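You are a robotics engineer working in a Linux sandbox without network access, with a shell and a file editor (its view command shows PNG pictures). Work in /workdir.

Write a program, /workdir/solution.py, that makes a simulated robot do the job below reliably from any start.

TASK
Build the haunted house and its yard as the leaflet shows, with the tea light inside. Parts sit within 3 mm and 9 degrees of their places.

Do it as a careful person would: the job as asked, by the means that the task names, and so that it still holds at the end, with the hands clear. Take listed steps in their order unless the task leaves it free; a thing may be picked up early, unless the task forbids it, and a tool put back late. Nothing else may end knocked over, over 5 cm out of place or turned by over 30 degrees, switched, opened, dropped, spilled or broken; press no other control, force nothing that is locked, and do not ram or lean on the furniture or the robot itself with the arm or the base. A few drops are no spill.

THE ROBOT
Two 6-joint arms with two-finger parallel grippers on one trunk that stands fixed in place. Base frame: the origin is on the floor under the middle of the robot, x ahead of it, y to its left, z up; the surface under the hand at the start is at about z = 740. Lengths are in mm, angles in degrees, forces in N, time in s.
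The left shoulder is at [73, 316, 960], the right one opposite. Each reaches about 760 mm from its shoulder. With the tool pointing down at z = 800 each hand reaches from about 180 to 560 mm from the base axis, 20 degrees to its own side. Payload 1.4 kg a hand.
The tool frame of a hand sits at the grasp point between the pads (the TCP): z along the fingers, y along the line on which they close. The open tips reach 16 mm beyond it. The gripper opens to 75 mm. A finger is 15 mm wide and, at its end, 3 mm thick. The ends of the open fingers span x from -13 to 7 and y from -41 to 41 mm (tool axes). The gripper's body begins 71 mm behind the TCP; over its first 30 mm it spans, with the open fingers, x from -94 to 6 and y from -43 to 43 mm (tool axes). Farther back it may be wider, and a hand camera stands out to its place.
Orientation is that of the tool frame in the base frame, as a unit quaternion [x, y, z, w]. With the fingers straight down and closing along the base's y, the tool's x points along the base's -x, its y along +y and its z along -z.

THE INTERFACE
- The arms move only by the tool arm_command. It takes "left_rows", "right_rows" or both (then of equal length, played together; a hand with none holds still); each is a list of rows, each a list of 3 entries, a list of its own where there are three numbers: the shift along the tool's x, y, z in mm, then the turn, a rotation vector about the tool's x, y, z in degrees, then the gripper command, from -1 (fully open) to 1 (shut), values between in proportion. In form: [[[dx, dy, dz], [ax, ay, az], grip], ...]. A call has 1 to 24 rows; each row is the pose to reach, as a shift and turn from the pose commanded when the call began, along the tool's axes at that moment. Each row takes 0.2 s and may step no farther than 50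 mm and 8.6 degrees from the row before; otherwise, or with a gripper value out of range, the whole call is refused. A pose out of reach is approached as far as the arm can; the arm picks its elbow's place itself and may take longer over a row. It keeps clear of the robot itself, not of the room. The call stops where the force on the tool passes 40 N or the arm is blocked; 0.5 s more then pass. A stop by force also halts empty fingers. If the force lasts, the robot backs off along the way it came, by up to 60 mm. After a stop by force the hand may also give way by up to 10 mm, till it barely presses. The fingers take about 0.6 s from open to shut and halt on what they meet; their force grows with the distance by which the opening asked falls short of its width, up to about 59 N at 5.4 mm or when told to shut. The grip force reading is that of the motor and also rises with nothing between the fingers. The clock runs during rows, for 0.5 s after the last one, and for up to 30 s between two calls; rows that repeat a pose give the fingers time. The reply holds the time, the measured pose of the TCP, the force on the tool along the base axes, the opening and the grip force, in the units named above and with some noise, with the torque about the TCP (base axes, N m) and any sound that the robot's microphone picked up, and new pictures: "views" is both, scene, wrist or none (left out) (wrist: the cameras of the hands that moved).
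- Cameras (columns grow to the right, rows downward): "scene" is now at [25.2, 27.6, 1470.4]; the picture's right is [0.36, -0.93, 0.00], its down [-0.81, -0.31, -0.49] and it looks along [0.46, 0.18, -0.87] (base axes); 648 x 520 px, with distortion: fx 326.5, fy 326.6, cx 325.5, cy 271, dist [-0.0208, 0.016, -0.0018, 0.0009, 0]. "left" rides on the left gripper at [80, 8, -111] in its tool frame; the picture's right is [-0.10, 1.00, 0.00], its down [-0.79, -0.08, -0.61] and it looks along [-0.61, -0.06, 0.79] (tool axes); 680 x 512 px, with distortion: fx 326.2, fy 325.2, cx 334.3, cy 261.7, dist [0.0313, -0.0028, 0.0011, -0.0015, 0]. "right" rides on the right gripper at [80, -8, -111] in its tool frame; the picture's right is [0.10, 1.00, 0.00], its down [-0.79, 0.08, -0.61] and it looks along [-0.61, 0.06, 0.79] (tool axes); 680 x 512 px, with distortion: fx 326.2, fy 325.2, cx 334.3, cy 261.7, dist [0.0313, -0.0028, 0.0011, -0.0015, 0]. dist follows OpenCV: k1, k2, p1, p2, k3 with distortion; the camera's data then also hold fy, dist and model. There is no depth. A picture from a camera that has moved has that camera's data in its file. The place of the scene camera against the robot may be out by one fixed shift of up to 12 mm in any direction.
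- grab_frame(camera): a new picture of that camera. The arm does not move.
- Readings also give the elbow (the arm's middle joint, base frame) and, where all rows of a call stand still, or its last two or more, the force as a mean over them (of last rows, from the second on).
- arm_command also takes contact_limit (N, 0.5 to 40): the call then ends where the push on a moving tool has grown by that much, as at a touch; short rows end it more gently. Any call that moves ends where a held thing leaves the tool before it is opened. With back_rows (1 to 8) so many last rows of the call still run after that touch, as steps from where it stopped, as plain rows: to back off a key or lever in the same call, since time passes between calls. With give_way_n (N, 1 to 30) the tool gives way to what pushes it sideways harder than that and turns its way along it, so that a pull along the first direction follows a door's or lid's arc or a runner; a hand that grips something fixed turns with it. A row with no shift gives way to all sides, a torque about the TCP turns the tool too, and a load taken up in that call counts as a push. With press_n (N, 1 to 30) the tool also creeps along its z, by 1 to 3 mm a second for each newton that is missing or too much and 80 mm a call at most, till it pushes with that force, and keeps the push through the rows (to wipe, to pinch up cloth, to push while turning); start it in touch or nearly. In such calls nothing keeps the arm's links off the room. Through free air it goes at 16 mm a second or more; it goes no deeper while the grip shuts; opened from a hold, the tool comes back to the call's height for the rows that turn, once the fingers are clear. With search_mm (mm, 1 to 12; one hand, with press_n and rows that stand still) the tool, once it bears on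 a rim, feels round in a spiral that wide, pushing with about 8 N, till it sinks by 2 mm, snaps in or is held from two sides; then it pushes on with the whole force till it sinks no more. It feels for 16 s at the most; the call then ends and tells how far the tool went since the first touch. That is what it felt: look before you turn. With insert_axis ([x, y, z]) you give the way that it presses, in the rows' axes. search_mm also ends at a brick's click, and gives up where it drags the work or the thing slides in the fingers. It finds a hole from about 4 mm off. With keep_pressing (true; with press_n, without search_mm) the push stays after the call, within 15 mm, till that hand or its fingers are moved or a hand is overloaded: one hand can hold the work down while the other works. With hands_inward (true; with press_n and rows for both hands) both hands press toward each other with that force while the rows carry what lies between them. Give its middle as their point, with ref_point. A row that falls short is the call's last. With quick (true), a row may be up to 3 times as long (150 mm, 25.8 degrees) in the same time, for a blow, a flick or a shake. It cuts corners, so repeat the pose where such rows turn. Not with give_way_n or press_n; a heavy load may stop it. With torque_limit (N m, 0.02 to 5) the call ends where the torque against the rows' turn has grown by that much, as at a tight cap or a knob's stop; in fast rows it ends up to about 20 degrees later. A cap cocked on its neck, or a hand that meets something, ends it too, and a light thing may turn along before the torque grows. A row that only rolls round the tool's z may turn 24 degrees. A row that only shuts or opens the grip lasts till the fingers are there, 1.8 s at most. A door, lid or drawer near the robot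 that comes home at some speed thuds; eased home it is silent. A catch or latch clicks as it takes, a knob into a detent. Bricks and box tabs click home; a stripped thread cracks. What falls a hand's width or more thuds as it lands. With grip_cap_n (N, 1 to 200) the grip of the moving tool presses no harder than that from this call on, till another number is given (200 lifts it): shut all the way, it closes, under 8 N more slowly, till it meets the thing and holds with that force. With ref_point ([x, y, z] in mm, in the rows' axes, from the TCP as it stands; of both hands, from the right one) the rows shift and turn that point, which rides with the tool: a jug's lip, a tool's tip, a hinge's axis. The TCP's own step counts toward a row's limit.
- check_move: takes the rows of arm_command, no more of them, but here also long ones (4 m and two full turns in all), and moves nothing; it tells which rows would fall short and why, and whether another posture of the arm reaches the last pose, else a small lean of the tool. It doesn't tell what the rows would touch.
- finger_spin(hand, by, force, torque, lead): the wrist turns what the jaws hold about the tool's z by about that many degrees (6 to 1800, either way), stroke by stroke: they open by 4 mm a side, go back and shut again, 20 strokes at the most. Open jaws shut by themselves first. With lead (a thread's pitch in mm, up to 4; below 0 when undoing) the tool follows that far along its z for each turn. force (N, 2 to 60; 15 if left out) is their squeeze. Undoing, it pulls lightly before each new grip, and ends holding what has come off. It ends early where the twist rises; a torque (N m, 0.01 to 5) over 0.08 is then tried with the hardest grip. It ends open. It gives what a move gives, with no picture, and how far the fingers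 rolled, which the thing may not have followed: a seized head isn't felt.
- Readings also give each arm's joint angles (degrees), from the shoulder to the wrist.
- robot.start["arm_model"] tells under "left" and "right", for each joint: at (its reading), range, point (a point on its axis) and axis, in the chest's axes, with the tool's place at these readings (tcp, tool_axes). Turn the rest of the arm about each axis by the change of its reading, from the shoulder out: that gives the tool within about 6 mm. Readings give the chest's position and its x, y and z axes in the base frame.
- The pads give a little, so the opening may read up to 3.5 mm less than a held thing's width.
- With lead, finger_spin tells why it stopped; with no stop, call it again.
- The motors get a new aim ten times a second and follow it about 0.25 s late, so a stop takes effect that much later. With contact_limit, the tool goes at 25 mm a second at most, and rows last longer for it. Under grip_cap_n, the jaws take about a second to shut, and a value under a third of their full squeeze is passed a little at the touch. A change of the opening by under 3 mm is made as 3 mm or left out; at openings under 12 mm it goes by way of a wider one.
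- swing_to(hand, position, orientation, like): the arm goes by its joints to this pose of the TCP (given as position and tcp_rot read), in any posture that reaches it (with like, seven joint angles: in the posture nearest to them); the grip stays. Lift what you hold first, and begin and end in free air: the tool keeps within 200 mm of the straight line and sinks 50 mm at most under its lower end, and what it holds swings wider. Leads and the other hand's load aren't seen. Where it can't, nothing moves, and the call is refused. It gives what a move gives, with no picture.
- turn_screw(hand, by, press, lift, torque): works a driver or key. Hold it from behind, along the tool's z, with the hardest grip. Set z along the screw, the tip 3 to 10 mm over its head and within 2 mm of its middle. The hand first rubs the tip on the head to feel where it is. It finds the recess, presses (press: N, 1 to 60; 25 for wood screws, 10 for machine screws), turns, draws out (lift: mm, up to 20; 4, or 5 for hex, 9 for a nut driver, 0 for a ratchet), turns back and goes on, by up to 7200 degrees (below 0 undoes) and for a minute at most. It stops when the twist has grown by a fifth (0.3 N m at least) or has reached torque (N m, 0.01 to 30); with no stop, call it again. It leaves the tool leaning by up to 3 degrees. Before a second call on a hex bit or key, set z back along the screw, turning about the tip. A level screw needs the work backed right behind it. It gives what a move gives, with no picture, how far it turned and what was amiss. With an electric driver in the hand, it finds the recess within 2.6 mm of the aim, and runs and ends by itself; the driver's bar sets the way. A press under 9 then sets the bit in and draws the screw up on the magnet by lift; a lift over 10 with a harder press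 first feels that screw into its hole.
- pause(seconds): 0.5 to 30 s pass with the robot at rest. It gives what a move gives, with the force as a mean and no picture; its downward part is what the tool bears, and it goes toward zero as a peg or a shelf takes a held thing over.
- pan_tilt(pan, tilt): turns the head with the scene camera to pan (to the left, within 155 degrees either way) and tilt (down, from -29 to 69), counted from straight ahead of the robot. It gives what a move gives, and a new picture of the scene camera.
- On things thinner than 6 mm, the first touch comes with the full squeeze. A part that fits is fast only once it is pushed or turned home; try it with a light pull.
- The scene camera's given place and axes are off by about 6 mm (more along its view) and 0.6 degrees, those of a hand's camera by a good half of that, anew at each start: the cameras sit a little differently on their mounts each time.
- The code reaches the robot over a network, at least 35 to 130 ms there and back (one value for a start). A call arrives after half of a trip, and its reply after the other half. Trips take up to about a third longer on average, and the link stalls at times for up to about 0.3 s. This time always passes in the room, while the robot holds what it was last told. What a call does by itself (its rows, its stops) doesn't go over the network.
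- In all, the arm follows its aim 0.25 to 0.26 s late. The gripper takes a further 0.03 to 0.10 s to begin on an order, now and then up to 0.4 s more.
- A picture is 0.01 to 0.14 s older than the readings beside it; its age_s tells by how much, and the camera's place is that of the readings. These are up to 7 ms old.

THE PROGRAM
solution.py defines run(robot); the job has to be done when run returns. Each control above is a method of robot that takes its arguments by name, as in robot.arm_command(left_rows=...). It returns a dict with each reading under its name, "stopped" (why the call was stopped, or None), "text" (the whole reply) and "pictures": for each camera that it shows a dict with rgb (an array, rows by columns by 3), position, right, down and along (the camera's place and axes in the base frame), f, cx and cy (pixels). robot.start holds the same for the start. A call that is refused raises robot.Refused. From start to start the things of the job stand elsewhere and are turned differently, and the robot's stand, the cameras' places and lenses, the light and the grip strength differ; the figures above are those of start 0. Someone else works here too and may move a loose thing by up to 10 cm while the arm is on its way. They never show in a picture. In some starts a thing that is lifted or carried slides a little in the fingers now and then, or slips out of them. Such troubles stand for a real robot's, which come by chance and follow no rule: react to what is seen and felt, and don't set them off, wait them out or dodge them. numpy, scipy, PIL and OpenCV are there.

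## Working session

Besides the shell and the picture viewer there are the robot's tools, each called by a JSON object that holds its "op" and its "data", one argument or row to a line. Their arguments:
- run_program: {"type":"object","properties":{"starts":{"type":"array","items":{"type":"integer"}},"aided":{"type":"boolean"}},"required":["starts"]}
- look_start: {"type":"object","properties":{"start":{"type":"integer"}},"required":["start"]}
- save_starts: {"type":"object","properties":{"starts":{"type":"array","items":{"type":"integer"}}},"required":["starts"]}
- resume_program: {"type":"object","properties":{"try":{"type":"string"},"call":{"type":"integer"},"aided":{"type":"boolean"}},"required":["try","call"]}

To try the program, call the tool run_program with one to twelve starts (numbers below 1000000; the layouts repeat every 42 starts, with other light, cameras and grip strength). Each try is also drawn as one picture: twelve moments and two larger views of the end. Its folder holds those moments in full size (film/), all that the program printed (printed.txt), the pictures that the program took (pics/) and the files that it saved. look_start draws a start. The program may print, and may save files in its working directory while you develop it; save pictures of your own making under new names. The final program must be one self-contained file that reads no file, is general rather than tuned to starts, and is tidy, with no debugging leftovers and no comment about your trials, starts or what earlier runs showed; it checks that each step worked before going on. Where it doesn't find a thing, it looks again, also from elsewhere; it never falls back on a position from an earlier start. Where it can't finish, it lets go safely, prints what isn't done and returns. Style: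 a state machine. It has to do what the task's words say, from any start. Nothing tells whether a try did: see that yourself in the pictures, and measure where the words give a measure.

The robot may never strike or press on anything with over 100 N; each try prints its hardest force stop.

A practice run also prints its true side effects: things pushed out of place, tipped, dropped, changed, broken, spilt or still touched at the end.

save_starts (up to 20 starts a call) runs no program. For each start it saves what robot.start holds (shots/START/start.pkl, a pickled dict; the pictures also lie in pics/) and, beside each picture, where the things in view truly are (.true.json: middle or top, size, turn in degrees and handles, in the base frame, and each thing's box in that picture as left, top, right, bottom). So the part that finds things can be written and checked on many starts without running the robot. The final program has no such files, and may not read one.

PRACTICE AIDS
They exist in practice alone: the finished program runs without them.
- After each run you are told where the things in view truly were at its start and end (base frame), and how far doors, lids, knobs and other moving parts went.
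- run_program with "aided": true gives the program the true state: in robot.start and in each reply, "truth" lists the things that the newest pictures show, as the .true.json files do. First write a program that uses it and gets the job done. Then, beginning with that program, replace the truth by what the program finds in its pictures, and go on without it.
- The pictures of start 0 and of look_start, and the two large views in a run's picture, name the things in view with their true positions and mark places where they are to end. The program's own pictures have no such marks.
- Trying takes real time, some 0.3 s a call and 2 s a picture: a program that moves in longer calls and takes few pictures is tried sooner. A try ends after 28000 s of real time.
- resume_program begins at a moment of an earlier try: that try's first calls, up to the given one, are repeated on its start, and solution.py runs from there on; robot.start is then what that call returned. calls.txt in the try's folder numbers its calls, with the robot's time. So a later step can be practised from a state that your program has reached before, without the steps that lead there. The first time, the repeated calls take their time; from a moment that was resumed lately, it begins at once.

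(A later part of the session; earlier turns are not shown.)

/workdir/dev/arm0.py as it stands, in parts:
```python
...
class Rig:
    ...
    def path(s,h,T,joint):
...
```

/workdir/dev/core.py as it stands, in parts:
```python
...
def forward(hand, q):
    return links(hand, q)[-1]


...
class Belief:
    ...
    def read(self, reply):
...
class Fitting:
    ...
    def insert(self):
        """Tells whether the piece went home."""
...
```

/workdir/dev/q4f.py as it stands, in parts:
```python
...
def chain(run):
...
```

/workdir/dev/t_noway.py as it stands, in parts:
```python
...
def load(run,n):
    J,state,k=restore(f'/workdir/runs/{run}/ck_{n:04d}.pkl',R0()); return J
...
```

```bash
cd /workdir/dev; cat src/60_planning.py
```

```text
# --------------------------------------------------------------------------
# Planning: which hand takes a piece, how, and whether it is set down on the way
# --------------------------------------------------------------------------

BACK_OFF, HOVER = 32.0, 13.0  # from a grasp along the fingers; over a joint
TAKING_GAP, LEAVING_GAP = 17.0, 9.5  # how much wider than the piece the jaws open
STOP_COST, SLIDE_COST, FLIP_COST, MARGINAL, NO_WAY = 5.0, 4.0, 4.0, 25.0, 75.0
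RACK_SHIFTS = [(x, y) for x in (-39, -22, 22, 39) for y in (-15, 0, 15)] + [(-32, 28), (-32, -28)]  # it stays near its place
LATER = 0.93  # what a step's cost counts for, against the step before it
OUTLIERS = block((-94, 6), (-46, 46), (-66,)) + block((95,), (-22, 22), (-105,)) + block((-80, -8), (-36, 36), (-170,))
LAY_BYS = [Spot(board, flat(x, y, 0, yaw), "flat", 0) for board, places in (
    ("base", [(55, -62, 90), (0, -62, 90), (-55, -62, 90), (72, -50, 0), (72, 45, 0)]),
    ("right rack", [(x, y, yaw) for y, yaw in ((-62, 0), (-45, 90)) for x in (-75, -38, 0, 38, 75)])) for x, y, yaw in places]


class NoWay(Trouble):
    """A piece cannot be moved as the boards now lie."""


def strain(margin, least, ample):
    """Cost of a small margin: nothing if it is ample, infinite below the least."""
    return np.where(margin < least, np.inf, 4 * np.clip((ample - margin) / (ample - least), 0, 1)**2)


def jaw_gap(grasp, taking):
    return min(grasp.width + (TAKING_GAP if taking else LEAVING_GAP), FULL_OPENING)


class Station:
    """One hand with one piece at one pose: what each grasp costs there.

    Each grasp may be used in a few manners: when taking, with the plate leaning by its play in the slot;
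    when leaving, hooked in from either side.
    """

    def __init__(self, room, name, hand, spot, pose, taking):
        self.room, self.name, self.hand, self.spot, self.pose, self.taking = room, name, hand, spot, pose, taking
        self.grasps, self.board = GRASPS[kind_of(name)], room.poses.get(spot.board, np.eye(4))
        if taking:
            self.manners = (0.0, 2.5, -2.5) if spot.joint == "slot" else (0.0,)
        else:
            self.manners = (0,) if spot.joint in ("lap", "flat") else (1, -1)
        self.tightness = np.full((len(self.grasps), len(self.manners)), np.nan)

    @cached_property
    def tools(self):
        """Tool poses in the room, by grasp, manner and moment."""
        grips, mouth, tools = np.array([grasp.pose for grasp in self.grasps]), shift(z=self.spot.stroke), []
        for manner in self.manners:
            seat = self.board @ self.pose @ turn(0, manner * self.taking)
            moments = [seat @ grips, seat @ grips @ shift(z=-BACK_OFF), seat @ mouth @ shift(z=HOVER) @ grips]
            if manner and not self.taking:
                edge, draw, lean = hooking(self.spot.joint, manner)
                moments += [seat @ mouth @ leaning(edge, lean, offset) @ grips
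                            for offset in ((0, 0, -2), (0, -3 * draw, HOVER))]
            tools.append(np.stack(moments, 1))
        return np.stack(tools, 1)

    def reach_after(self, move):
        """Cost of the reach, by grasp and manner, if the board were moved so."""
        postures = self.room.belief.postures(self.hand, move @ self.tools)
        least = slack(postures).min(2)
        from_trunk = box_distance(apply(forward(self.hand, np.nan_to_num(postures)), OUTLIERS), ROBOT_BOXES[0]).min((2, 3))
        marginal = least < 2 if self.taking else np.clip((3.5 - least) / 1.5, 0, 1)
        return (strain(least, 0.3 if self.taking else 1.3, 9.0) + MARGINAL * marginal + strain(from_trunk, 9, 26)
                + np.abs(self.manners) * self.taking * 0.6)

    @cached_property
    def reach(self):
        return self.reach_after(np.eye(4))

    def costs(self, move=None):
        """Cost of each grasp in its best manner; too low for those not yet measured."""
        reach = self.reach if move is None else self.reach_after(move)
        return (reach + np.where(np.isnan(self.tightness), 0, self.tightness)).min(1)

    def measure(self, index):
        """Work out how much room a grasp leaves round the hand and the arm."""
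        if np.isnan(self.tightness[index, 0]):
            tools = self.tools[index]
            least = self.room.emptied().clearance(self.hand, tools.reshape(-1, 4, 4), jaw_gap(self.grasps[index], self.taking),
                                                  [self.name], alone=True).reshape(len(tools), -1).min(1)
            self.tightness[index] = strain(least, 0.4, 1.5) if self.spot.joint == "recess" else strain(least, 2.0, 9.0)

    def manner(self, index, failed=()):
        self.measure(index)
        return self.manners[(self.reach[index] + self.tightness[index] + 6 * np.isin(self.manners, failed)).argmin()]


@dataclass
class Hop:
    """A piece is taken at one station and left at another."""
    cost: float
    index: int  # of the grasp
    start: Station
    end: Station


def best_hop(pairs, bar=NO_WAY, tried=()):
    """The cheapest hop between pairs of stations, each pair with an extra cost; rather not a grasp already tried."""
    def totals(start, end, extra):
        habit = [grasp.cost + 2.0 * tried.count((start.hand, i)) for i, grasp in enumerate(start.grasps)]
        return start.costs() + end.costs() + extra + habit

    pairs = [pair for pair in pairs if pair[0].hand == pair[1].hand and np.isfinite(pair[0].costs()).any()]
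    table = np.array([totals(*pair) for pair in pairs] or [[np.inf]])
    while table.min() < bar:
        row, index = np.unravel_index(table.argmin(), table.shape)
        start, end, extra = pairs[row]
        end.measure(index)
        if np.isfinite(end.costs()[index]):
            start.measure(index)
        cost = totals(start, end, extra)[index]
        if cost <= table[row, index]:
            return Hop(cost, index, start, end)
        table[row, index] = cost
    return None


class Ways:
    """The ways to take a piece to its place: directly, or by setting it down once where it can be held anew."""

    def __init__(self, room, spots, name):
        self.room, self.spots, self.name, source = room, spots, name, spots[name]
        source = replace(source, place=inv(room.poses.get(source.board, np.eye(4))) @ room.poses[name])
        self.source = self.stations(source, source.place, True)
        self.goal = [station for pose in poses_at(LEAFLET[name], name) for station in self.stations(LEAFLET[name], pose, False)]

    def stations(self, spot, pose, taking):
        return [Station(self.room, self.name, hand, spot, pose, taking) for hand in SIDE]

    def to_goal(self, starts):
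        """A plate keeps the face that it showed in its rack to the front, if that comes cheap."""
        return [(start, end, FLIP_COST * (self.name not in LOOSE and end.pose[:3, 0] @ end.spot.place[:3, 0] < 0))
                for start in starts for end in self.goal]

    def stops(self):
        """Free spots where the piece can be set down for a while, those that both hands reach well first."""
        room, name = self.room, self.name
        taken = [spot for other, spot in self.spots.items() if other != name]
        spots = LAY_BYS if name in LOOSE else [
            spot for owner, spot in [*LEAFLET.items(), *STOCK.items()]
            if spot.joint == "slot" and spot is not LEAFLET[name] and spot not in taken and half_foot(owner) >= half_foot(name)
            and (spot.board == "base" or owner == name or name not in TOP_HEAVY)]
        for spot in sorted(spots, key=lambda spot: norm((room.poses[spot.board] @ spot.place)[:2, 3] - (330, 0))):
            for pose in poses_at(spot, name):
                skin = apply(room.poses[spot.board] @ pose, SKINS[kind_of(name)]) + (0, 0, 4)
                if room.distances(skin, [name, spot.board]).min() > 3:
                    yield spot, pose

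    def by_stop(self, tried=(), bar=NO_WAY, onward=True):
        """The best hop to a stop. A thing that is to stay there a while is rather not left on the base."""
        best = None
        for spot, pose in self.stops():
            extra = STOP_COST * (4 if spot.board == "base" and not onward else 1)
            first = best_hop(itertools.product(self.source, self.stations(spot, pose, False), [extra]), bar, tried)
            rest = first and onward and best_hop(self.to_goal(self.stations(spot, pose, True)), bar - first.cost)
            if rest or first and not onward:
                best = replace(first, cost=first.cost + (rest.cost if rest else 0))
                bar = best.cost - 1
                if bar < STOP_COST + 2.5:
                    break
        return best

    def best(self, tried=()):
        """The first hop of the best way, with the cost of the whole way; None if there is none."""
        direct = best_hop(self.to_goal(self.source), tried=tried)
        if direct and direct.cost < STOP_COST + 3 or not (self.served(self.source) and self.served(self.goal)):
            return direct
        return self.by_stop(tried, direct.cost - 1 if direct else NO_WAY) or direct

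    @staticmethod
    def served(stations, bar=NO_WAY):
        """Whether any grasp will do at one end of the way."""
        return best_hop(((station, station, 0) for station in stations), 2 * bar) is not None

    def estimate(self, moves):
        """A quick and hopeful guess of the cost, if some boards were moved."""
        def by_hand(stations):
            costs = [station.costs(moves.get(station.spot.board)) for station in stations]
            return np.reshape(costs, (-1, len(SIDE), len(costs[0]))).min(0)

        habit = np.array([grasp.cost for grasp in self.source[0].grasps])
        source, goal = by_hand(self.source) + habit, by_hand(self.goal)
        return min((source + goal).min(), STOP_COST + 2 + min(source.min(), NO_WAY) + min((goal + habit).min(), NO_WAY))


def footprint(name, pose):
    box = SHAPES[kind_of(name)][0].box
    return apply(pose, block(box[:, 0], box[:, 1], (0,)))[[0, 2, 3, 1], :2]


def apart(a, b):
    """The widest gap between two convex outlines along one of their sides' normals; negative if they overlap."""
    normals = unit(np.vstack([np.roll(outline, 1, 0) - outline for outline in (a, b)])) @ [[0, 1], [-1, 0]]
    a, b = a @ normals.T, b @ normals.T
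    return np.maximum(a.min(0) - b.max(0), b.min(0) - a.max(0)).max()


@dataclass
class Slide:
    """A board is drawn over the table to a new pose."""
    cost: float
    board: str
    goal: np.ndarray


class Planner:
    def __init__(self, belief, spots):
        self.belief, self.spots, self.slid, self.homes = belief, spots, Counter(), {}

    def lying(self):
        """The loose things that are neither built in nor in a hand."""
        return [name for name in LOOSE if self.belief.things[name].parent is None and self.belief.pose(name)[2, 3] > 0]

    def next_hop(self, name, tried, aside=False):
        ways = Ways(Room(self.belief), self.spots, name)
        hop = ways.by_stop(tried, onward=False) if aside else ways.best(tried)
        if hop is None:
            raise NoWay(f"no way to move the {name}")
        return hop

    def end_for(self, hop, misfits):
        """Where a held piece goes, and in which manner.

        As planned if that is still free, in reach and has not failed twice; else to its place or to a stop.
        """
        ways, hand = Ways(Room(self.belief), self.spots, hop.end.name), hop.end.hand
        stops = (station for spot, pose in ways.stops() for station in ways.stations(spot, pose, False))
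        blocked = self.in_the_way(ways.name) and LEAFLET[ways.name]
        for end in itertools.chain(ways.stations(hop.end.spot, hop.end.pose, False), ways.goal, stops):
            failed = [manner for spot, manner in misfits if spot is end.spot]
            if end.hand == hand and len(failed) < 2 and end.spot is not blocked:
                end.measure(hop.index)
                if np.isfinite(end.costs()[hop.index]):
                    return end, end.manner(hop.index, failed)
        return hop.end, hop.end.manner(hop.index)

    def in_the_way(self, name):
        """A loose thing that lies where this piece is to go, or None."""
        room = Room(self.belief)
        skin = apply(room.poses["base"] @ LEAFLET[name].place, SKINS[kind_of(name)])
        for other in (other for other in self.lying() if other != name):
            if room.distances(skin + (0, 0, 15), [thing for thing in room.poses if thing != other]).min() < 8:
                return other
        return None

    def all_ways(self, room, todo):
        """The ways for the pieces still to do, each in the room as it will be at its turn."""
        spots, ways = self.spots, []
        for name in todo:
            ways.append(Ways(room, spots, name))
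            room, spots = room.with_poses({name: room.poses["base"] @ LEAFLET[name].place}), spots | {name: LEAFLET[name]}
        return ways

    def passing(self, board, goal):
        """A board's outlines on its way to a pose."""
        return [footprint(board, pose) for pose in ramp(self.belief.pose(board), goal, 3)]

    def swept(self, slide):
        """The loose things that a sliding board would meet. Those laid on it, or level on a rack, ride along."""
        riders = [name for name in Room(self.belief).lying_on(slide.board) if self.spots[name].board == slide.board
                  or slide.board in RACKS and tilt_of(self.belief.pose(name)) < 6]
        return [name for name in self.lying() if name not in riders and min(
            apart(outline, footprint(name, self.belief.pose(name))) for outline in self.passing(slide.board, slide.goal)) < 6]

    def slides(self, board, origin, shifts, turns, front):
        """The slides on which a board neither meets another nor leaves the table; a rack keeps the base's way free."""
        here, slides = self.belief.pose(board), []
        others = [footprint(name, self.belief.pose(name)) for name in BOARDS if name != board]
        if board in RACKS and not self.slid["base"]:
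            others += [footprint("base", shift(x) @ self.belief.pose("base")) for x in (-90, -180)]
        least = [min(6.0, apart(footprint(board, here), other)) - 0.1 for other in others]
        for (x, y), yaw in itertools.product(shifts, turns):
            goal = flat(origin[0, 3] + x, origin[1, 3] + y, TOP, heading(origin) + yaw)
            slide = Slide(SLIDE_COST * (1 + 3 * self.slid[board]), board, goal)
            if goal[0, 3] > front + 50 and all(apart(outline, other) > room for outline in self.passing(board, goal)
                                               for other, room in zip(others, least)):
                overhang, (distance, angle) = max(0.0, front + 110 - goal[0, 3]), gap(here, goal)
                slide.cost += STOP_COST * len(self.swept(slide)) + distance / 60 + angle / 20 + overhang / 15
                slides.append(slide)
        return slides

    def handle(self, slide):
        """The best way to hold a board all along a slide: by itself or by a plate that stands in it."""
        room, best = Room(self.belief), None
        rooms = room, room.moved(slide.board, slide.goal)
        handles = [name for name in self.belief.children(slide.board) if self.spots[name].joint == "slot" and name not in TOP_HEAVY]
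        if slide.board == "base" and self.spots["tea light"] is not LEAFLET["tea light"]:
            handles = ["base"]
        for name in handles:
            spot = Spot(slide.board, inv(room.poses[slide.board]) @ room.poses[name], "flat", 0)
            pairs = [(*(Station(each, name, hand, spot, spot.place, True) for each in rooms), norm(spot.place[:2, 3]) / 60)
                     for hand in SIDE]
            best = best_hop(pairs, best.cost if best else NO_WAY) or best
        return best

    def best_slide(self, slides, ways, costs, todo):
        """The slide that makes the rest of the job cheapest, its next steps above all; None if the board is best left."""
        weights = LATER ** np.arange(len(todo))
        room, best, bar, hardest = Room(self.belief), None, weights @ costs, np.argsort(-weights * costs)
        guesses = [slide.cost + sum(weights[i] * ways[i].estimate({slide.board: slide.goal @ inv(room.poses[slide.board])})
                                    for i in hardest[:7]) for slide in slides]
        judged = []
        for slide in (slides[i] for i in np.argsort(guesses)):
            if len(judged) == (3 if bar < NO_WAY / 2 else 8):
                break
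            if any(gap(slide.goal, goal)[0] + 1.5 * gap(slide.goal, goal)[1] < 38 for goal in judged):
                continue
            if self.handle(slide):
                judged.append(slide.goal)
                total, after = slide.cost, self.all_ways(room.moved(slide.board, slide.goal), todo)
                for i in hardest:
                    total += weights[i] * self.cost(after[i]) if total < bar else 0
                if total < bar:
                    best, bar = slide, total
        return best

    def cost(self, ways):
        """A way at the very edge of the reach counts almost as none: the least nudge to a board may close it."""
        hop = ways.best()
        if hop is None:
            return NO_WAY * (3 - ways.served(ways.source) - ways.served(ways.goal))
        return min(hop.cost + MARGINAL * (hop.cost > MARGINAL), NO_WAY)

    def rack_slide(self, todo, front):
        """A slide that brings a piece from the edge of the arms' reach well into it, or None."""
        room = Room(self.belief)
        ways = self.all_ways(room, todo)
        for rack in (rack for rack in RACKS if self.slid[rack] < 3):
            on_rack = self.belief.children(rack) + room.lying_on(rack)
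            if any(way.name in on_rack and not way.served(way.source, MARGINAL) for way in ways):
                slides = self.slides(rack, self.homes.setdefault(rack, room.poses[rack]), RACK_SHIFTS, range(-14, 15, 7), front)
                slide = self.best_slide(slides, ways, [self.cost(way) for way in ways], todo)
                if slide:
                    return slide
        return None

    def base_slide(self, todo, front):
        """A slide of the base that is worth while, or None."""
        ways = self.all_ways(Room(self.belief), todo)
        costs = [self.cost(way) for way in ways]
        if self.slid["base"] > 3 or max(costs) < 12 + 10 * self.slid["base"]:
            return None
        shifts = itertools.product(range(60, -220, -30), range(-60, 61, 20))
        return self.best_slide(self.slides("base", self.belief.pose("base"), shifts, range(-20, 21, 10), front), ways, costs, todo)
```

```bash
cd /workdir/dev; ./lg 050_start733 0 330 -a -g 'hop|PRINT|at base|INSERT|ARRANGE' | cut -c1-150 | awk '!s[substr($0,index($0," "))]++' | head -40; ls -d /workdir/runs/* | awk -F start '$2%42==19'
```

```text
5#3 at base [452.7 167.4 752.0] yaw -94.0 tilt 0.0
48#26 at base [463.7 155.1 751.8] yaw -95.0 tilt 0.0
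48#26 ARRANGE tea light cpu 12
48#26 hop tea light left grasp 49 cost 4.3 to place
92#52 INSERT tea light left recess manner 1 OK 10s
96#57 at base [462.1 156.5 751.8] yaw -94.7 tilt 0.0
96#57 hop left wall left grasp 14 cost 3.4 to place
145#99 INSERT left wall left slot manner -1 FAIL 25s
173#131 INSERT left wall left slot manner -1 FAIL 24s
207#165 PRINT fit: a pose is out of the left arm's reach
216#168 at base [464.8 154.5 751.8] yaw -95.2 tilt 0.0
253#192 at base [465.9 154.0 751.8] yaw -95.1 tilt 0.0
276#208 INSERT left wall left slot manner 1 OK 12s
281#213 at base [464.2 156.0 751.8] yaw -94.9 tilt 0.0
281#213 hop left wall left grasp 12 cost 0.0 to place
317#239 INSERT left wall left slot manner 1 OK 13s
322#244 at base [463.1 155.8 751.8] yaw -94.6 tilt 0.0
322#244 hop right wall left grasp 12 cost 0.0 to place
359#268 INSERT right wall left slot manner 1 FAIL 9s
373#284 INSERT right wall left slot manner 1 OK 12s
379#289 at base [462.9 155.1 751.9] yaw -94.8 tilt 0.0
379#289 hop window gable left grasp 44 cost 9.4 to stop base [70.0 -96.0]
425#326 INSERT window gable left slot manner -1 OK 23s
/workdir/runs/021_start19
/workdir/runs/035_start439
/workdir/runs/042_start607
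/workdir/runs/050_start733
```

```bash
cd /workdir/dev; cat > t_elb.py <<'E'
import sys,glob,re,pickle,numpy as np
rows=[]
for run in sorted(sum((glob.glob(f'/workdir/runs/{p}') for p in sys.argv[1:]),[])):
    try: L={n:r for n,k,kw,r in pickle.load(open(run+'/calls.pkl','rb'))}; txt=open(run+'/log.txt').read()
    except Exception: continue
    seen=set()
    for m in re.finditer(r'#(\d+) +INSERT (.*) (left|right) (\w+) manner (-?\d) (OK|FAIL) (\d+)s',txt):
        n=int(m[1]); h=m[3]
        k=max(i for i in L if i<=n and h+'_joint angles' in L[i]); q=L[k][h+'_joint angles']
        key=(m[2],h,m[4],m[5],round(q[0]/4))
        if key in seen: continue
        seen.add(key)
        rows.append((q[3],q[4],m[4],m[6]=='OK',int(m[7]),run[-12:],m[2]))
for j in ('slot','lap','pegs','recess'):
    print(j)
    for a,b in ((0,34),(34,37),(37,41),(41,46),(46,55),(55,200)):
        R=[r for r in rows if r[2]==j and a<=r[0]<b]
        if R: print(f'  elbow {a}-{b}: n {len(R)} first-try fails {sum(not r[3] for r in R)} mean t {np.mean([r[4] for r in R]):.0f}', [(r[5],r[6]) for r in R if not r[3]][:4] if b<42 else '')
E
python3 t_elb.py '03[5-9]_*' '04*' '050*'
```

```text
slot
  elbow 0-34: n 2 first-try fails 1 mean t 19 [('050_start733', 'left wall')]
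  elbow 34-37: n 2 first-try fails 0 mean t 14 []
  elbow 37-41: n 9 first-try fails 0 mean t 13 []
  elbow 41-46: n 26 first-try fails 0 mean t 12 
  elbow 46-55: n 95 first-try fails 3 mean t 14 
  elbow 55-200: n 809 first-try fails 36 mean t 13 
lap
  elbow 41-46: n 2 first-try fails 0 mean t 12 
  elbow 46-55: n 22 first-try fails 0 mean t 14 
  elbow 55-200: n 397 first-try fails 5 mean t 15 
pegs
  elbow 41-46: n 10 first-try fails 0 mean t 16 
  elbow 46-55: n 14 first-try fails 0 mean t 15 
  elbow 55-200: n 142 first-try fails 10 mean t 15 
recess
  elbow 37-41: n 3 first-try fails 0 mean t 9 []
  elbow 41-46: n 4 first-try fails 0 mean t 8 
  elbow 46-55: n 30 first-try fails 0 mean t 9 
  elbow 55-200: n 53 first-try fails 6 mean t 9 
```

```bash
cd /workdir/dev; cat > t_jl2.py <<'E'
import sys; sys.path.insert(0,'/workdir/dev')
from q4f import *
np.set_printoptions(precision=1,suppress=True,linewidth=200)
run=glob.glob('/workdir/runs/'+sys.argv[1])[0]; hand=sys.argv[2]; a,b=int(sys.argv[3]),int(sys.argv[4])
for n,h,Q,q,r,bad in chain(run):
    if h==hand and a<=n<=b and (np.nanmin(Q[:,2])<30 or np.isnan(Q).any() or Q[:,3].max()>86 or n>163):
        print(n,'cmd elbow min %.1f q4 max %.1f'%(np.nanmin(Q[:,2]),Q[:,3].max()),'q',q.round(0),'base lag',(forward(h,Q[-1])-forward(h,q))[:3,3])
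E
python3 t_jl2.py 050_start733 left 27 245 | cut -c1-150
```

```text
111 cmd elbow min 29.9 q4 max 85.5 q [ 14.  72.  32.  84. 106.   9.] base lag [ 0.6 -1.1  0.9]
112 cmd elbow min 29.9 q4 max 85.5 q [ 14.  72.  31.  85. 106.  10.] base lag [0.9 0.5 0.8]
113 cmd elbow min 29.9 q4 max 85.5 q [ 14.  72.  31.  85. 106.   9.] base lag [ 0.4 -0.1  1.3]
114 cmd elbow min 29.9 q4 max 85.5 q [ 14.  72.  31.  85. 106.  10.] base lag [2.8 1.4 5.2]
115 cmd elbow min 29.9 q4 max 84.5 q [ 14.  73.  29.  86. 106.   9.] base lag [ 1.6 -0.4 -5.3]
118 cmd elbow min 29.9 q4 max 85.0 q [ 15.  71.  32.  84. 106.  10.] base lag [1.8 0.1 3.8]
125 cmd elbow min 29.9 q4 max 85.5 q [ 15.  72.  31.  85. 106.   9.] base lag [-0.6  2.2  0.3]
126 cmd elbow min 29.9 q4 max 85.5 q [ 15.  72.  30.  86. 106.  10.] base lag [ 1.  -0.1  4. ]
127 cmd elbow min 29.8 q4 max 85.3 q [ 14.  70.  34.  83. 106.   9.] base lag [-0.8  0.4 -0.7]
128 cmd elbow min 29.9 q4 max 85.5 q [ 14.  72.  31.  85. 106.  10.] base lag [-0.3  0.5 -0. ]
129 cmd elbow min 30.0 q4 max 84.7 q [ 14.  72.  31.  84. 106.   9.] base lag [ 1.7  1.6 -5. ]
132 cmd elbow min 30.1 q4 max 86.7 q [ 14.  70.  33.  85. 106.   9.] base lag [0.8 0.1 5.1]
133 cmd elbow min 30.3 q4 max 86.3 q [ 14.  71.  32.  86. 106.  10.] base lag [2.  0.7 2. ]
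137 cmd elbow min 29.9 q4 max 85.2 q [ 14.  71.  33.  83. 106.  10.] base lag [ 1.   0.7 -1.3]
138 cmd elbow min 29.9 q4 max 85.6 q [ 14.  72.  31.  85. 106.  10.] base lag [3.1 1.  0.5]
139 cmd elbow min 29.9 q4 max 85.4 q [ 14.  73.  29.  86. 106.  10.] base lag [2.9 0.7 3.2]
140 cmd elbow min 29.4 q4 max 86.0 q [ 14.  71.  32.  84. 106.  10.] base lag [1.5 0.5 0.3]
141 cmd elbow min 30.0 q4 max 84.7 q [ 14.  72.  31.  84. 106.  10.] base lag [-0.2  0.8 -5.2]
146 cmd elbow min 29.9 q4 max 85.6 q [ 14.  70.  33.  84. 106.   9.] base lag [0.2 0.3 1.4]
153 cmd elbow min 29.7 q4 max 86.1 q [ 14.  71.  33.  84. 106.  10.] base lag [ 1.2 -0.6  3.7]
165 cmd elbow min 30.3 q4 max 86.2 q [ 14.  71.  32.  86. 106.  10.] base lag [ 1.3 -0.5  5.6]
167 cmd elbow min 31.4 q4 max 86.1 q [-45.  -9. 101.  70.  90.   0.] base lag [1.5 1.7 9.6]
169 cmd elbow min 31.2 q4 max 86.1 q [ 14.  70.  29.  87. 106.  10.] base lag [-5.2  0.8 -9.3]
174 cmd elbow min 29.8 q4 max 87.0 q [ 14.  72.  32.  84. 106.  10.] base lag [ 1.8  0.2 -1.2]
175 cmd elbow min 29.9 q4 max 85.6 q [ 14.  72.  31.  85. 106.   9.] base lag [ 0.2 -0.9  0.1]
176 cmd elbow min 29.9 q4 max 85.6 q [ 14.  71.  32.  84. 106.  10.] base lag [ 0.7  1.  -0.5]
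177 cmd elbow min 29.9 q4 max 85.6 q [ 14.  73.  30.  86. 106.  10.] base lag [2.4 0.9 0.5]
178 cmd elbow min 30.0 q4 max 85.9 q [ 14.  72.  32.  84. 106.   9.] base lag [ 2.7  0.7 -4.5]
181 cmd elbow min 30.3 q4 max 85.4 q [ 14.  72.  30.  86. 106.  10.] base lag [ 0.7 -0.   1.4]
182 cmd elbow min 29.8 q4 max 85.6 q [ 15.  72.  30.  86. 106.  10.] base lag [-0.1  0.1  0.3]
183 cmd elbow min 30.1 q4 max 85.3 q [ 14.  72.  31.  85. 106.  10.] base lag [ 1.3 -0.8  1.3]
184 cmd elbow min 30.4 q4 max 85.4 q [ 14.  71.  34.  84. 106.  10.] base lag [ 0.9 -1.3 -1.5]
185 cmd elbow min 30.4 q4 max 84.7 q [ 14.  73.  30.  85. 106.  10.] base lag [ 0.2  0.4 -4.5]
190 cmd elbow min 30.2 q4 max 86.5 q [ 14.  70.  33.  85. 106.  10.] base lag [-0.   0.2  5.5]
191 cmd elbow min 31.7 q4 max 86.0 q [-45. -10. 101.  70.  90.   0.] base lag [3.8 3.6 7.5]
193 cmd elbow min 67.8 q4 max 78.8 q [ 34.  51.  69.  78.  83. -62.] base lag [ 1.6 -1.6 -1.1]
197 cmd elbow min 69.1 q4 max 78.0 q [ 34.  51.  71.  76.  83. -62.] base lag [-0.1  0.3 -1.9]
198 cmd elbow min 70.2 q4 max 76.4 q [ 34.  52.  71.  76.  83. -62.] base lag [ 1.4 -0.7 -0.2]
199 cmd elbow min 70.2 q4 max 76.4 q [ 34.  52.  70.  76.  82. -62.] base lag [0.8 0.3 0.7]
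200 cmd elbow min 70.7 q4 max 76.0 q [ 34.  52.  71.  76.  83. -62.] base lag [ 1.6  0.8 -6. ]
203 cmd elbow min 69.4 q4 max 75.0 q [ 34.  53.  70.  76.  83. -62.] base lag [ 4.4 -1.  -9.5]
206 cmd elbow min 69.8 q4 max 73.5 q [ 38.  37.  97.  50.  90. -57.] base lag [-2.   1.1 -6.6]
209 cmd elbow min 96.7 q4 max 50.6 q [ 38.  37.  97.  50.  90. -57.] base lag [ 0.2 -0.1 -0. ]
210 cmd elbow min 96.7 q4 max 50.6 q [ 38.  37.  97.  50.  90. -57.] base lag [ 0.2 -0.1 -0. ]
211 cmd elbow min 90.9 q4 max 61.5 q [ 38.  32.  91.  61.  90. -57.] base lag [ 1.4 -1.7  5. ]
215 cmd elbow min 93.7 q4 max 58.9 q [ 34.  26.  99.  54.  82. -61.] base lag [ 0.8 -0.7  0.7]
217 cmd elbow min 99.4 q4 max 53.8 q [ 34.  32. 104.  43.  82. -60.] base lag [-0.1 -0.4 -2.3]
219 cmd elbow min 103.9 q4 max 42.7 q [ 35.  32. 104.  42.  82. -60.] base lag [ 0.3 -1.8  0.9]
220 cmd elbow min 103.9 q4 max 43.0 q [ 35.  32. 104.  42.  82. -60.] base lag [0.2 0.  1.8]
221 cmd elbow min 103.9 q4 max 43.0 q [ 35.  32. 104.  42.  82. -60.] base lag [ 0.6 -0.2  1.8]
222 cmd elbow min 102.2 q4 max 46.8 q [ 35.  30. 103.  46.  82. -60.] base lag [ 2.7 -1.8  4.4]
223 cmd elbow min 69.0 q4 max 54.9 q [ 1. 50. 70. 55. 74. -2.] base lag [ 1.4 -0.5 -0.6]
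227 cmd elbow min 69.7 q4 max 54.7 q [ 0. 50. 72. 52. 74. -2.] base lag [ 0.9  0.9 -2.8]
228 cmd elbow min 70.3 q4 max 53.1 q [ 0. 51. 71. 53. 74. -2.] base lag [2.3 0.9 0.7]
229 cmd elbow min 70.3 q4 max 53.1 q [ 0. 51. 71. 53. 74. -2.] base lag [3.1 0.3 2.9]
230 cmd elbow min 70.3 q4 max 52.8 q [ 0. 51. 71. 52. 74. -2.] base lag [3.1 0.4 1.9]
231 cmd elbow min 70.9 q4 max 52.2 q [ 1. 51. 71. 52. 74. -2.] base lag [ 2.1  0.9 -4.1]
234 cmd elbow min 71.1 q4 max 52.1 q [ 0. 51. 72. 52. 74. -2.] base lag [ -3.8   5.4 -11.3]
237 cmd elbow min 70.9 q4 max 52.0 q [ 8. 51. 71. 52. 90.  2.] base lag [-2.2  0.8 -7.8]
240 cmd elbow min 70.8 q4 max 52.0 q [ 8. 51. 72. 51. 90.  2.] base lag [ 0.   0.1 -0.2]
241 cmd elbow min 70.8 q4 max 52.0 q [ 8. 51. 71. 52. 90.  2.] base lag [ 1.4 -0.4  0.1]
242 cmd elbow min 66.7 q4 max 61.3 q [ 8. 46. 67. 61. 91.  2.] base lag [ 2.5 -0.2  5.9]
245 cmd elbow min 69.7 q4 max 61.0 q [ -9.  21. 106.  58.  81. -99.] base lag [-0.  -1.   1.2]
```

```bash
cd /workdir/dev; cat > t_sw.py <<'E'
import sys,glob,pickle,numpy as np
for run in sorted(glob.glob('/workdir/runs/0[2-5]*')):
    try: L=pickle.load(open(run+'/calls.pkl','rb'))
    except Exception: continue
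    last=None
    for n,k,kw,r in L:
        if k=='swing_to' and last:
            h=kw['hand']; print(run[-12:],n,h,'dt %.1f'%(r['t']-last['t']),'moved',np.round(np.subtract(r[h+'_position'],last[h+'_position']),1),'elbow',r[h+'_joint angles'][3],r['stopped'])
        if 'left_position' in r and 'right_position' in r: last=r
E
python3 t_sw.py | tail -25; cat t_drift.py | head -30
```

```text
038_start522 17 left dt 0.8 moved [ 0.5  0.4 -0.3] elbow 55.4 None
038_start522 25 left dt 0.8 moved [0.  0.7 0.1] elbow 104.6 None
038_start522 41 left dt 0.8 moved [-0.2 -0.1  0.1] elbow 104.1 None
038_start522 49 left dt 0.8 moved [1.9 1.1 1.5] elbow 104.6 None
039_start522 169 left dt 0.8 moved [4.4 3.6 3.2] elbow 33.1 None
047_start648 182 left dt 0.8 moved [-0.1 -0.2 -0.1] elbow 40.9 None
050_start748 370 right dt 0.8 moved [ 0.3 -0.1  0. ] elbow 162.3 None
050_start751 658 right dt 0.8 moved [-0.1  0.   0. ] elbow 73.2 None
"""t_drift.py RUNGLOB : the camera's given place against the last reading"""
import sys,glob,json
from load import *
rows=[]
for run in sorted(glob.glob('/workdir/runs/'+sys.argv[1])):
    try: L=pickle.load(open(run+'/calls.pkl','rb'))
    except Exception: continue
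    js=sorted(glob.glob(run+'/pics/*.json'),key=lambda p:int(p.split('/')[-1].split('_')[0])); js=[j for j in js if not j.endswith('true.json')]
    G=[n for n,k,kw,r in L if k in('grab_frame','pan_tilt')]
    if len(js)<len(G) or len(L)<100: continue
    cur={}; M={}
    for n,k,kw,r in L:
        if k=='grab_frame' and kw['camera'] in cur:
            h=kw['camera']; f=js[G.index(n)-len(G)]
            if h not in f: break
            d=json.load(open(f)); u,_,v=np.linalg.svd(np.array([d['right'],d['down'],d['along']],float).T); T=shift(*d['position']); T[:3,:3]=u@v
            D=untwist(inv(cur[h][0]@camera_mount(h))@T); M.setdefault(h,[]).append((run.split('/')[-1],n,h,D,cur[h][1],sorted(r) if n<0 else ''))
        for h in SIDE:
            if h+'_position' in r:
                T=shift(*r[h+'_position']); T[:3,:3]=Rotation.from_quat(r[h+'_tcp_rot']).as_matrix(); cur[h]=(T,np.delete(r[h+'_joint angles'],2))
    for h,m in M.items():
        med=np.median([x[3] for x in m],0); rows+=[(x[0],x[1],x[2],x[3]-med,x[4]) for x in m]
print(len(rows)); S=np.array([norm(r[3][:3]) for r in rows]); print('pct',np.percentile(S,[50,90,99,99.9]))
for i in np.argsort(-S)[:25]: r=rows[i]; print(r[0],r[1],r[2],np.round(r[3],1),np.round(r[4]).astype(int))
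```

```bash
cd /workdir/dev; cat src/45_eyes.py; sed -n 1,224p src/65_finding.py
```

```text
class Eyes:
    def __init__(self, robot, belief, rng):
        self.robot, self.belief, self.rng = robot, belief, rng
        self.lenses = {camera: Lens(data) for camera, data in robot.start["pictures"].items()}

    def take(self, camera):
        return Picture(camera, self.robot.grab_frame(camera=camera)["pictures"][camera])

    def match(self, picture, edges, relation, least_share, floor=None):
        """Fit edges to a picture; None if they are not in view."""
        T, H, prior = self.belief.predict(relation)
        if len(edges) < 12 or edges.in_picture(picture, T)[2].sum() < 8:
            return None
        fit = fine_fit(picture, edges, T, prior, coarse_fit(picture, edges, T, prior, self.rng))
        fit.found, fit.lesson = fit.share > least_share and fit.surprise < 60, (relation, H, prior)
        if floor is not None:
            gained = inv(fit.covariance) - inv(prior)
            fit.covariance = inv(inv(prior) + gained @ inv(np.eye(6) + np.diag(np.square(floor)) @ gained))
        return fit

    def accept(self, fit):
        if fit:
            self.belief.learn(*fit.lesson, fit.pose, fit.covariance)
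        return fit

    def fingers(self, picture):
        hand = picture.camera
        return self.accept(self.match(picture, finger_edges(self.belief.arms[hand].opening),
                                      lambda x: inv(self.belief.mount(hand, x)), 0.5))

    def thing(self, picture, name, without=None, least_share=0.5):
        """Fit a thing, with the pieces that stand in it, where it is believed to be."""
        belief, room = self.belief, Room(self.belief)
        view = belief.camera(picture)
        names = [name] + [child for child in belief.children(name) if child != without]
        edges = Edges.join([room.edges_seen(part, view, picture.camera, picture).moved(
            inv(room.poses[name]) @ room.poses[part]) for part in names])
        fit = self.match(picture, edges, lambda x: inv(belief.camera(picture, x)) @ belief.pose(name, x),
                         least_share, [0.4] * 3 + [0.15] * 3 if len(names) > 1 else None)
        if fit and name in LOOSE:
            fit.found = all(gap(view @ fit.pose, room.poses[other])[0] > 30 for other in LOOSE if other != name)
        return fit

    def find(self, picture, name, moves=None, frame=np.eye(4), without=None):
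        """Learn where a thing is. If it fits poorly, it is also sought as far round as it may have moved."""
        fit = self.thing(picture, name, without)
        if fit is not None and moves is not None and (fit.share < 0.75 or fit.surprise > 25):
            before = self.belief.P.copy()
            self.belief.loosen(name, moves, frame)
            wider = self.thing(picture, name, without)
            holder, least = self.belief.things[name].parent, 0.68
            if wider and holder in SIDE and not Room(self.belief).pinches(holder, name, self.belief.camera(picture) @ wider.pose):
                least = 1.0
            elif wider and holder in SIDE and np.greater(gap(fit.pose, wider.pose), (14, 12)).any():
                least = max(0.82, fit.share + 0.4)
            sure = wider and (name in BOARDS or wider.share > least and wider.amount > 25)
            if sure and wider.share > fit.share + (0.1 if fit.surprise < 25 else -0.03):
                return self.accept(wider)
            self.belief.P = before
        return self.accept(fit)

    def find_standing(self, picture, name):
        """Learn where a plate is in its slot, in which it may have tipped to either side."""
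        belief, fit = self.belief, self.thing(picture, name)
        if fit is not None and fit.share < 0.75:
            best, bar = (belief.x.copy(), belief.P.copy()), fit.share + 0.1
            for lean, doubt, play in ((0, 2.5, 0.4), (0, 0.8, 0.9), (2.3, 0.8, 0.9), (-2.3, 0.8, 0.9)):
                belief.restart(name, [0.7, play, 0.2, doubt, 0.3, play])
                belief.x[belief.blocks[name][3]] = lean
                other = self.thing(picture, name)
                if other and other.share > bar and other.surprise < 30:
                    fit, best, bar = other, (belief.x.copy(), belief.P.copy()), other.share
            belief.x, belief.P = best
        return self.accept(fit)

    def likely_poses(self, picture, name, area, level, yaws, count, apart):
        """The upright poses within an area that fit a picture best, judged coarsely."""
        belief = self.belief
        view, middle = belief.camera(picture), np.mean(area, 0)
        parts = [(name, np.eye(4))] + [(child, belief.local(child)) for child in belief.children(name)]
        blur = 8 if kind_of(name) in ("base", "rack") else 4
        step = 0.65 * blur * norm(view[:3, 3] - (*middle, level)) / picture.focal[0]
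        spots = np.array([shift(x, y, level) for x in np.arange(area[0][0], area[1][0], step)
                          for y in np.arange(area[0][1], area[1][1], step)])
        poses, scores = [], []
        for yaw in yaws:
            eye = inv(flat(*middle, level, yaw)) @ view
            edges = Edges.join([facing_edges(SHAPES[kind_of(part)], (inv(local) @ eye)[:3, 3]).moved(local)
                                for part, local in parts])
            poses.append(spots @ turn(2, yaw))
            scores.append(edge_scores(picture, edges, inv(view) @ poses[-1], blur, 20 * blur))
        poses, scores, best = np.concatenate(poses), np.concatenate(scores), []
        for _ in range(count):
            best.append(poses[scores.argmax()])
            scores[norm(poses[:, :2, 3] - best[-1][:2, 3]) < apart] = -9
        return best

    def choose(self, picture, name, poses, spread, least_share=0.5, trust=lambda pose: 1.0):
        """Put a thing at the one of several poses where it fits the picture best; gives that fit."""
        belief, rated = self.belief, []
        before = belief.things[name].parent, belief.local(name), spread
        for pose in poses:
            belief.put(name, None, pose, spread)
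            fit = self.thing(picture, name, least_share=least_share)
            if fit:
                rated.append((fit.share**2 * min(fit.amount, 30) * trust(belief.camera(picture) @ fit.pose), fit, pose))
        if not rated:
            belief.put(name, *before)
            return None
        _, fit, pose = max(rated, key=lambda entry: entry[0])
        belief.put(name, None, pose, np.multiply(spread, (10, 10, 1, 1, 1, 5)))
        fit.lesson = (fit.lesson[0], *belief.predict(fit.lesson[0])[1:])
        return self.accept(fit)

    def viewpoints(self, hand, target, distances, count=5000, elevations=(12, 90)):
        """Reachable tool poses from which the hand's camera has a point in its clear field."""
        rng, mount = self.rng, camera_mount(hand)
        rise = np.degrees(np.arcsin(rng.uniform(*np.sin(np.radians(elevations)), count)))
        views = (shift(*target) @ turn(2, rng.uniform(0, 360, count)) @ turn(0, 90 + rise)
                 @ twist(np.outer(-rng.uniform(*distances, count), np.eye(6)[2]))
                 @ turn(2, rng.uniform(0, 360, count)) @ turn(0, -rng.uniform(8, 20, count)))
        tools = views @ inv(mount)
        postures = self.belief.postures(hand, tools)
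        good = slack(postures) > 7
        return tools[good], views[good], postures[good]

    def best_views(self, hand, target, names, distances, elevations=(12, 90), facing=None, alone=False):
        """Free tool poses that show the named things, the most telling first."""
        room = Room(self.belief)
        tools, views, postures = self.viewpoints(hand, target, distances, elevations=elevations)
        effort = norm((postures - room.postures[hand]) * (1, 1, 1, 0.5, 0.5, 0.3)) / 100
        aslant = 0 if facing is None else 1 - abs(unit(views[:, :3, 3] - target) @ facing)
        order = np.argsort(0.5 * effort + 2 * aslant + self.rng.uniform(0, 1, len(tools)))
        free = []
        for batch in np.array_split(order[:600], 12):
            if len(free) < 24 and len(batch):
                free += list(batch[room.clearance(hand, tools[batch], alone=alone, rough=True) > 20])
        rated = []
        for i in free[:24]:
            room.suppose(hand, tools[i])
            gain = sum(self.gain(room, name, views[i], hand) for name in names)
            rated.append((gain - effort[i], i))
        return [tools[i] for _, i in sorted(rated, reverse=True)]

    def gain(self, room, name, view, camera):
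        """How much a picture would tell about where a thing is."""
        lens, T = self.lenses[camera], inv(view) @ room.poses[name]
        edges = room.edges_seen(name, view, camera, lens)
        if len(edges) < 12:
            return -5.0
        _, normals, weights = edges.in_picture(lens, T)
        J = np.einsum("ni,nia->na", normals, pixel_jacobian(lens, edges, T))
        J *= np.maximum(self.belief.spread(name), [0.3] * 3 + [0.1] * 3)
        return np.linalg.slogdet(np.eye(6) + (J.T * weights) @ J / (0.35 + weights.sum() / 300))[1] / 2
# --------------------------------------------------------------------------
# Finding the things
# --------------------------------------------------------------------------

TABLE = np.array([(200, -560), (700, 600)])
NOWHERE = shift(z=-500)
IN_SLOT = [0.5, 0.2, 0.2, 0.5, 0.2, 0.2]
LOOSE_IN_PLACE = np.array([1.5, 1.5, 2.5, 3, 2.5, 2])
BOARD_MOVES, LOOSE_MOVES = [8, 8, 0, 0, 0, 4], [6, 6, 2, 3, 3, 7]


@dataclass
class Search:
    """How a thing is sought in a picture from afar."""
    side: tuple  # the range of y where it is sought first
    yaws: range
    candidates: int
    spread: list
    alike: tuple = (np.eye(4),)  # poses in which it looks much the same


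RACK_YAWS, ROOF_ALIKE = range(-114, -65, 6), (np.eye(4), flat(9, 0, 0, 180))
SEARCHES = {
    "base": Search((-200, 300), range(0, 360, 8), 2, [8, 8, 0.1, 0.05, 0.05, 4], tuple(turn(2, [0, 90, 180, 270]))),
    "left rack": Search((100, 560), RACK_YAWS, 3, [8, 8, 0.1, 0.05, 0.05, 4]),
    "right rack": Search((-480, 0), RACK_YAWS, 3, [8, 8, 0.1, 0.05, 0.05, 4]),
    "left roof board": Search((-480, 100), range(0, 180, 12), 4, [5, 5, 3, 4, 4, 7], ROOF_ALIKE),
    "right roof board": Search((-480, 100), range(0, 180, 12), 4, [5, 5, 3, 4, 4, 7], ROOF_ALIKE),
    "tea light": Search((-520, 100), range(1), 6, [4, 4, 5, 6, 6, 0]),
}


class Missing(Trouble):
    """A thing is not where it was."""

    def __init__(self, name):
        super().__init__(f"the {name} is not where it was")
        self.name = name


class Finder:
    def __init__(self, robot, belief, arms, eyes):
        self.robot, self.belief, self.arms, self.eyes = robot, belief, arms, eyes
        for name in SEARCHES:
            belief.put(name, None, NOWHERE, [0] * 6)
        for name, spot in STOCK.items():
            belief.put(name, spot.board, spot.place, IN_SLOT)
        belief.keep_out = [(np.eye(4), np.array([(200, -900, 0), (1200, 900, 885.0)]))]
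        self.behind, self.front = None, None
        self.misses = {name: [] for name in SEARCHES}  # where close looks have lately failed to show a thing

    def search(self, picture, name, widely):
        """Seek a thing in one picture: near where it last was, or else on its side of the table."""
        def trust(pose):
            return 0.65 ** sum(norm(miss - pose[:2, 3]) < 35 for miss in misses)

        search, last, misses = SEARCHES[name], self.belief.pose(name), self.misses[name]
        area, yaws = np.c_[TABLE[:, 0], search.side], search.yaws
        if widely or len(misses) % 3 == 2:
            area, yaws = TABLE, range(0, 360, yaws.step) if len(yaws) > 1 else yaws
        elif last[2, 3] > 0:
            area = last[:2, 3] + [[-130], [130]]
            yaws = heading(last) + np.arange(-42, 43, 6) if name in RACKS else yaws
        if name in LOOSE:  # not among the drawings on the leaflet, which stands behind the boards
            farthest = max(TABLE[:, 0].mean(), *(self.belief.pose(board)[0, 3] for board in BOARDS))
            area = np.minimum(area, (farthest + 125, np.inf))
        poses = self.eyes.likely_poses(picture, name, area, TOP - 4 * (name == "tea light"), yaws,
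                                       search.candidates + len(misses), 40)
        others = np.array([self.belief.pose(other)[:3, 3] for other in LOOSE if other != name])
        poses = [pose @ alike for pose in poses for alike in search.alike
                 if name in BOARDS or norm(others - pose[:3, 3]).min() > 45]
        return self.eyes.choose(picture, name, poses, search.spread, trust=trust)

    def overviews(self):
        """Pictures of the whole table: from the head with the arms out of its way, then from elsewhere."""
        self.arms.park_both()
        yield self.eyes.take("scene")
        for pan in (0, -25, 25):
            yield Picture("scene", self.robot.pan_tilt(pan=pan, tilt=58)["pictures"]["scene"])
        for hand in SIDE:
            self.arms.park(hand, np.array([15, 0, 80, 80, 90, 0.0]))
            yield self.eyes.take(hand)
            self.arms.park(hand)

    def survey(self, names):
        """Find things from afar; gives those that were not found."""
        for attempt, picture in enumerate(self.overviews()):
            for name in (name for name in BOARDS if name not in names):
                self.eyes.find(picture, name, BOARD_MOVES)
            names = [name for name in names if not self.search(picture, name, attempt > 0)]
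            if not names:
                break
        if not set(names) & set(BOARDS):
            self.fence_in()
        return names

    def fence_in(self):
        """Keep the arms high wherever other things may stand: behind the boards and beside the kit."""
        corners = {name: footprint(name, self.belief.pose(name)) for name in SEARCHES if self.belief.pose(name)[2, 3] > 0}
        if self.behind is None:
            x = np.mean([self.belief.pose(rack)[0, 3] for rack in RACKS])
            self.front = min(corners[rack][:, 0].min() for rack in RACKS)
            foot = max(x + 185, corners["base"][:, 0].max() + 35)
            self.behind = [(self.belief.pose("left rack"), np.array([(-200, 170, -50), (170, 500, 115.0)])),
                           (shift(foot, 0, TABLE_Z) @ turn(1, 25), np.array([(0, -1200, 0), (600, 1200, 330.0)]))]
        across = np.concatenate(list(corners.values()))[:, 1]
        self.belief.keep_out = self.behind + [(np.eye(4), np.array([(200, low, 0), (1200, high, 860.0)])) for low, high in (
            (across.max() + 120, 1200), (-1200, across.min() - 120))]

    def view(self, hand, views):
        """Take a picture from the first of some tool poses that the hand can get to."""
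        for tool in views[:5]:
            try:
                self.arms.go(hand, tool)
                return self.eyes.take(hand)
            except NoRoute:
                continue
        return None

    def boards_in(self, picture, without=None):
        return {name: self.eyes.find(picture, name, BOARD_MOVES, without=without) for name in BOARDS}

    def calibrate(self, hand, wanted=4):
        """Learn an arm's errors from pictures of its fingers and of the base in unlike postures."""
        used, good = [self.belief.arms[hand].joints], 0
        for _ in range(wanted + 3):
            tools, _, postures = self.eyes.viewpoints(hand, self.belief.pose("base")[:3, 3], (250, 340), elevations=(42, 90))
            unlike = np.min([norm((postures - q) * (0.5, 1, 1, 1, 1, 0.5)) for q in used], 0)
            tools = tools[np.argsort(abs(unlike - 60) + norm(postures - used[-1]) / 8)[:100]]
            picture = self.view(hand, tools[Room(self.belief).clearance(hand, tools, alone=True, rough=True) > 27])
            if picture is None:
                continue
            used.append(self.belief.arms[hand].joints)
            if good < 2:
                self.eyes.fingers(picture)
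            good += bool(self.boards_in(picture)["base"])
            if good == wanted:
                return
        raise Missing("base")

    def strayed(self, names):
        """Those of some loose things that the head's camera should see where they were, and does not."""
        picture, before = self.eyes.take("scene"), self.belief.P.copy()
        for name in names:
            self.belief.loosen(name, [2, 2, 1, 0, 0, 2])
        fits = {name: self.eyes.thing(picture, name) for name in names}
        self.belief.P = before
        return {name for name, fit in fits.items() if fit is not None and fit.share < 0.45}

    def close_views(self, name, count, distances=(170, 250), elevations=(45, 90)):
        """Pictures of a thing from nearby, by the nearer hand first."""
        middle = apply(self.belief.pose(name), SKINS[kind_of(name)]).mean(0)
        for hand in sorted(SIDE, key=lambda hand: -SIDE[hand] * middle[1]):
            for _ in range(count):
                picture = self.view(hand, self.eyes.best_views(hand, middle, [name], distances, elevations, alone=True))
                if picture is not None:
                    yield picture

    def examine(self, name):
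        """A close look at a loose thing, which may lie either way round, and aslant on a board's edge."""
        search, last = SEARCHES[name], self.belief.pose(name)
        level = [flat(*last[:2, 3], TOP + 0.5, heading(last)) @ alike for alike in search.alike]
        aslant = [pose @ shift(z=10) @ turn(2, way) @ turn(0, 20) @ turn(2, -way) @ shift(z=-10)
                  for pose in level for way in range(0, 360, 60)]
        lower = [shift(z=-BOARD) @ pose for pose in level]
        for picture in self.close_views(name, 2):
            self.boards_in(picture)
            spread = np.multiply(search.spread, (1, 1, 1.5, 1.2, 1.2, 1))
            fit = (self.eyes.choose(picture, name, level, spread, 0.75)
                   or self.eyes.choose(picture, name, level + lower + aslant, spread, 0.6))
            if fit:
                pose = self.belief.pose(name)
                support = min((TABLE_Z, TOP), key=lambda z: abs(z - pose[2, 3]))
                if tilt_of(pose) < 6 and abs(pose[2, 3] - support) < 5:
                    self.belief.put(name, None, flat(*pose[:2, 3], support, heading(pose)), np.multiply(spread, 0.3))
                    self.eyes.find(picture, name)
                self.misses[name].clear()
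                return
        self.misses[name].append(last[:2, 3])
        raise Missing(name)

    def offset(self, picture, name):
        """How far a piece is seen from the place it was put in, as distance and angle; None if the picture cannot tell."""
        belief = self.belief
        if not self.eyes.find(picture, belief.things[name].parent, BOARD_MOVES, without=name):
            return None
        before = belief.x.copy(), belief.P.copy()
        belief.loosen(name, LOOSE_IN_PLACE * (1, 1, 1, 1, 1, name != "tea light"))
        fit = self.eyes.find(picture, name)
        middle = shift(*SKINS[kind_of(name)].mean(0))
        offset, doubt = gap(belief.things[name].nominal @ middle, belief.local(name) @ middle), belief.spread(name)[2]
        belief.x, belief.P = before
        if fit:
            return offset if doubt < 1.4 else None
        return None if fit is None or fit.share > 0.35 else (math.inf, math.inf)

    def sits(self, picture, name):
        """Whether a piece is seen in the place it was put in; None if the picture cannot tell."""
        offset = self.offset(picture, name)
        return offset and bool(offset[0] < 2.9 and offset[1] < 6)

    def confirm(self, name, cameras=()):
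        """Whether a piece sits where it was put; None if no picture can tell.

        It is looked at from where the hands are and, if need be, from elsewhere.
        """
        against = 0
        for picture in itertools.chain(map(self.eyes.take, cameras), self.close_views(name, 2, (170, 300), (20, 70))):
            sits = self.sits(picture, name)
            if sits:
                self.eyes.find(picture, name)
                return True
            against += sits is not None
            if against > 2:
                break
        return False if against else None

    def displaced(self, names):
        """Those of the pieces on the base that are seen to be out of their places."""
        verdicts = {name: set() for name in names}
        for picture in self.close_views("base", 1, (230, 320), (30, 60)):
            for name in (name for name in names if True not in verdicts[name]):
                verdicts[name].add(self.sits(picture, name))
        return [name for name in names if verdicts[name] - {None} == {False} and self.confirm(name) is False]
```

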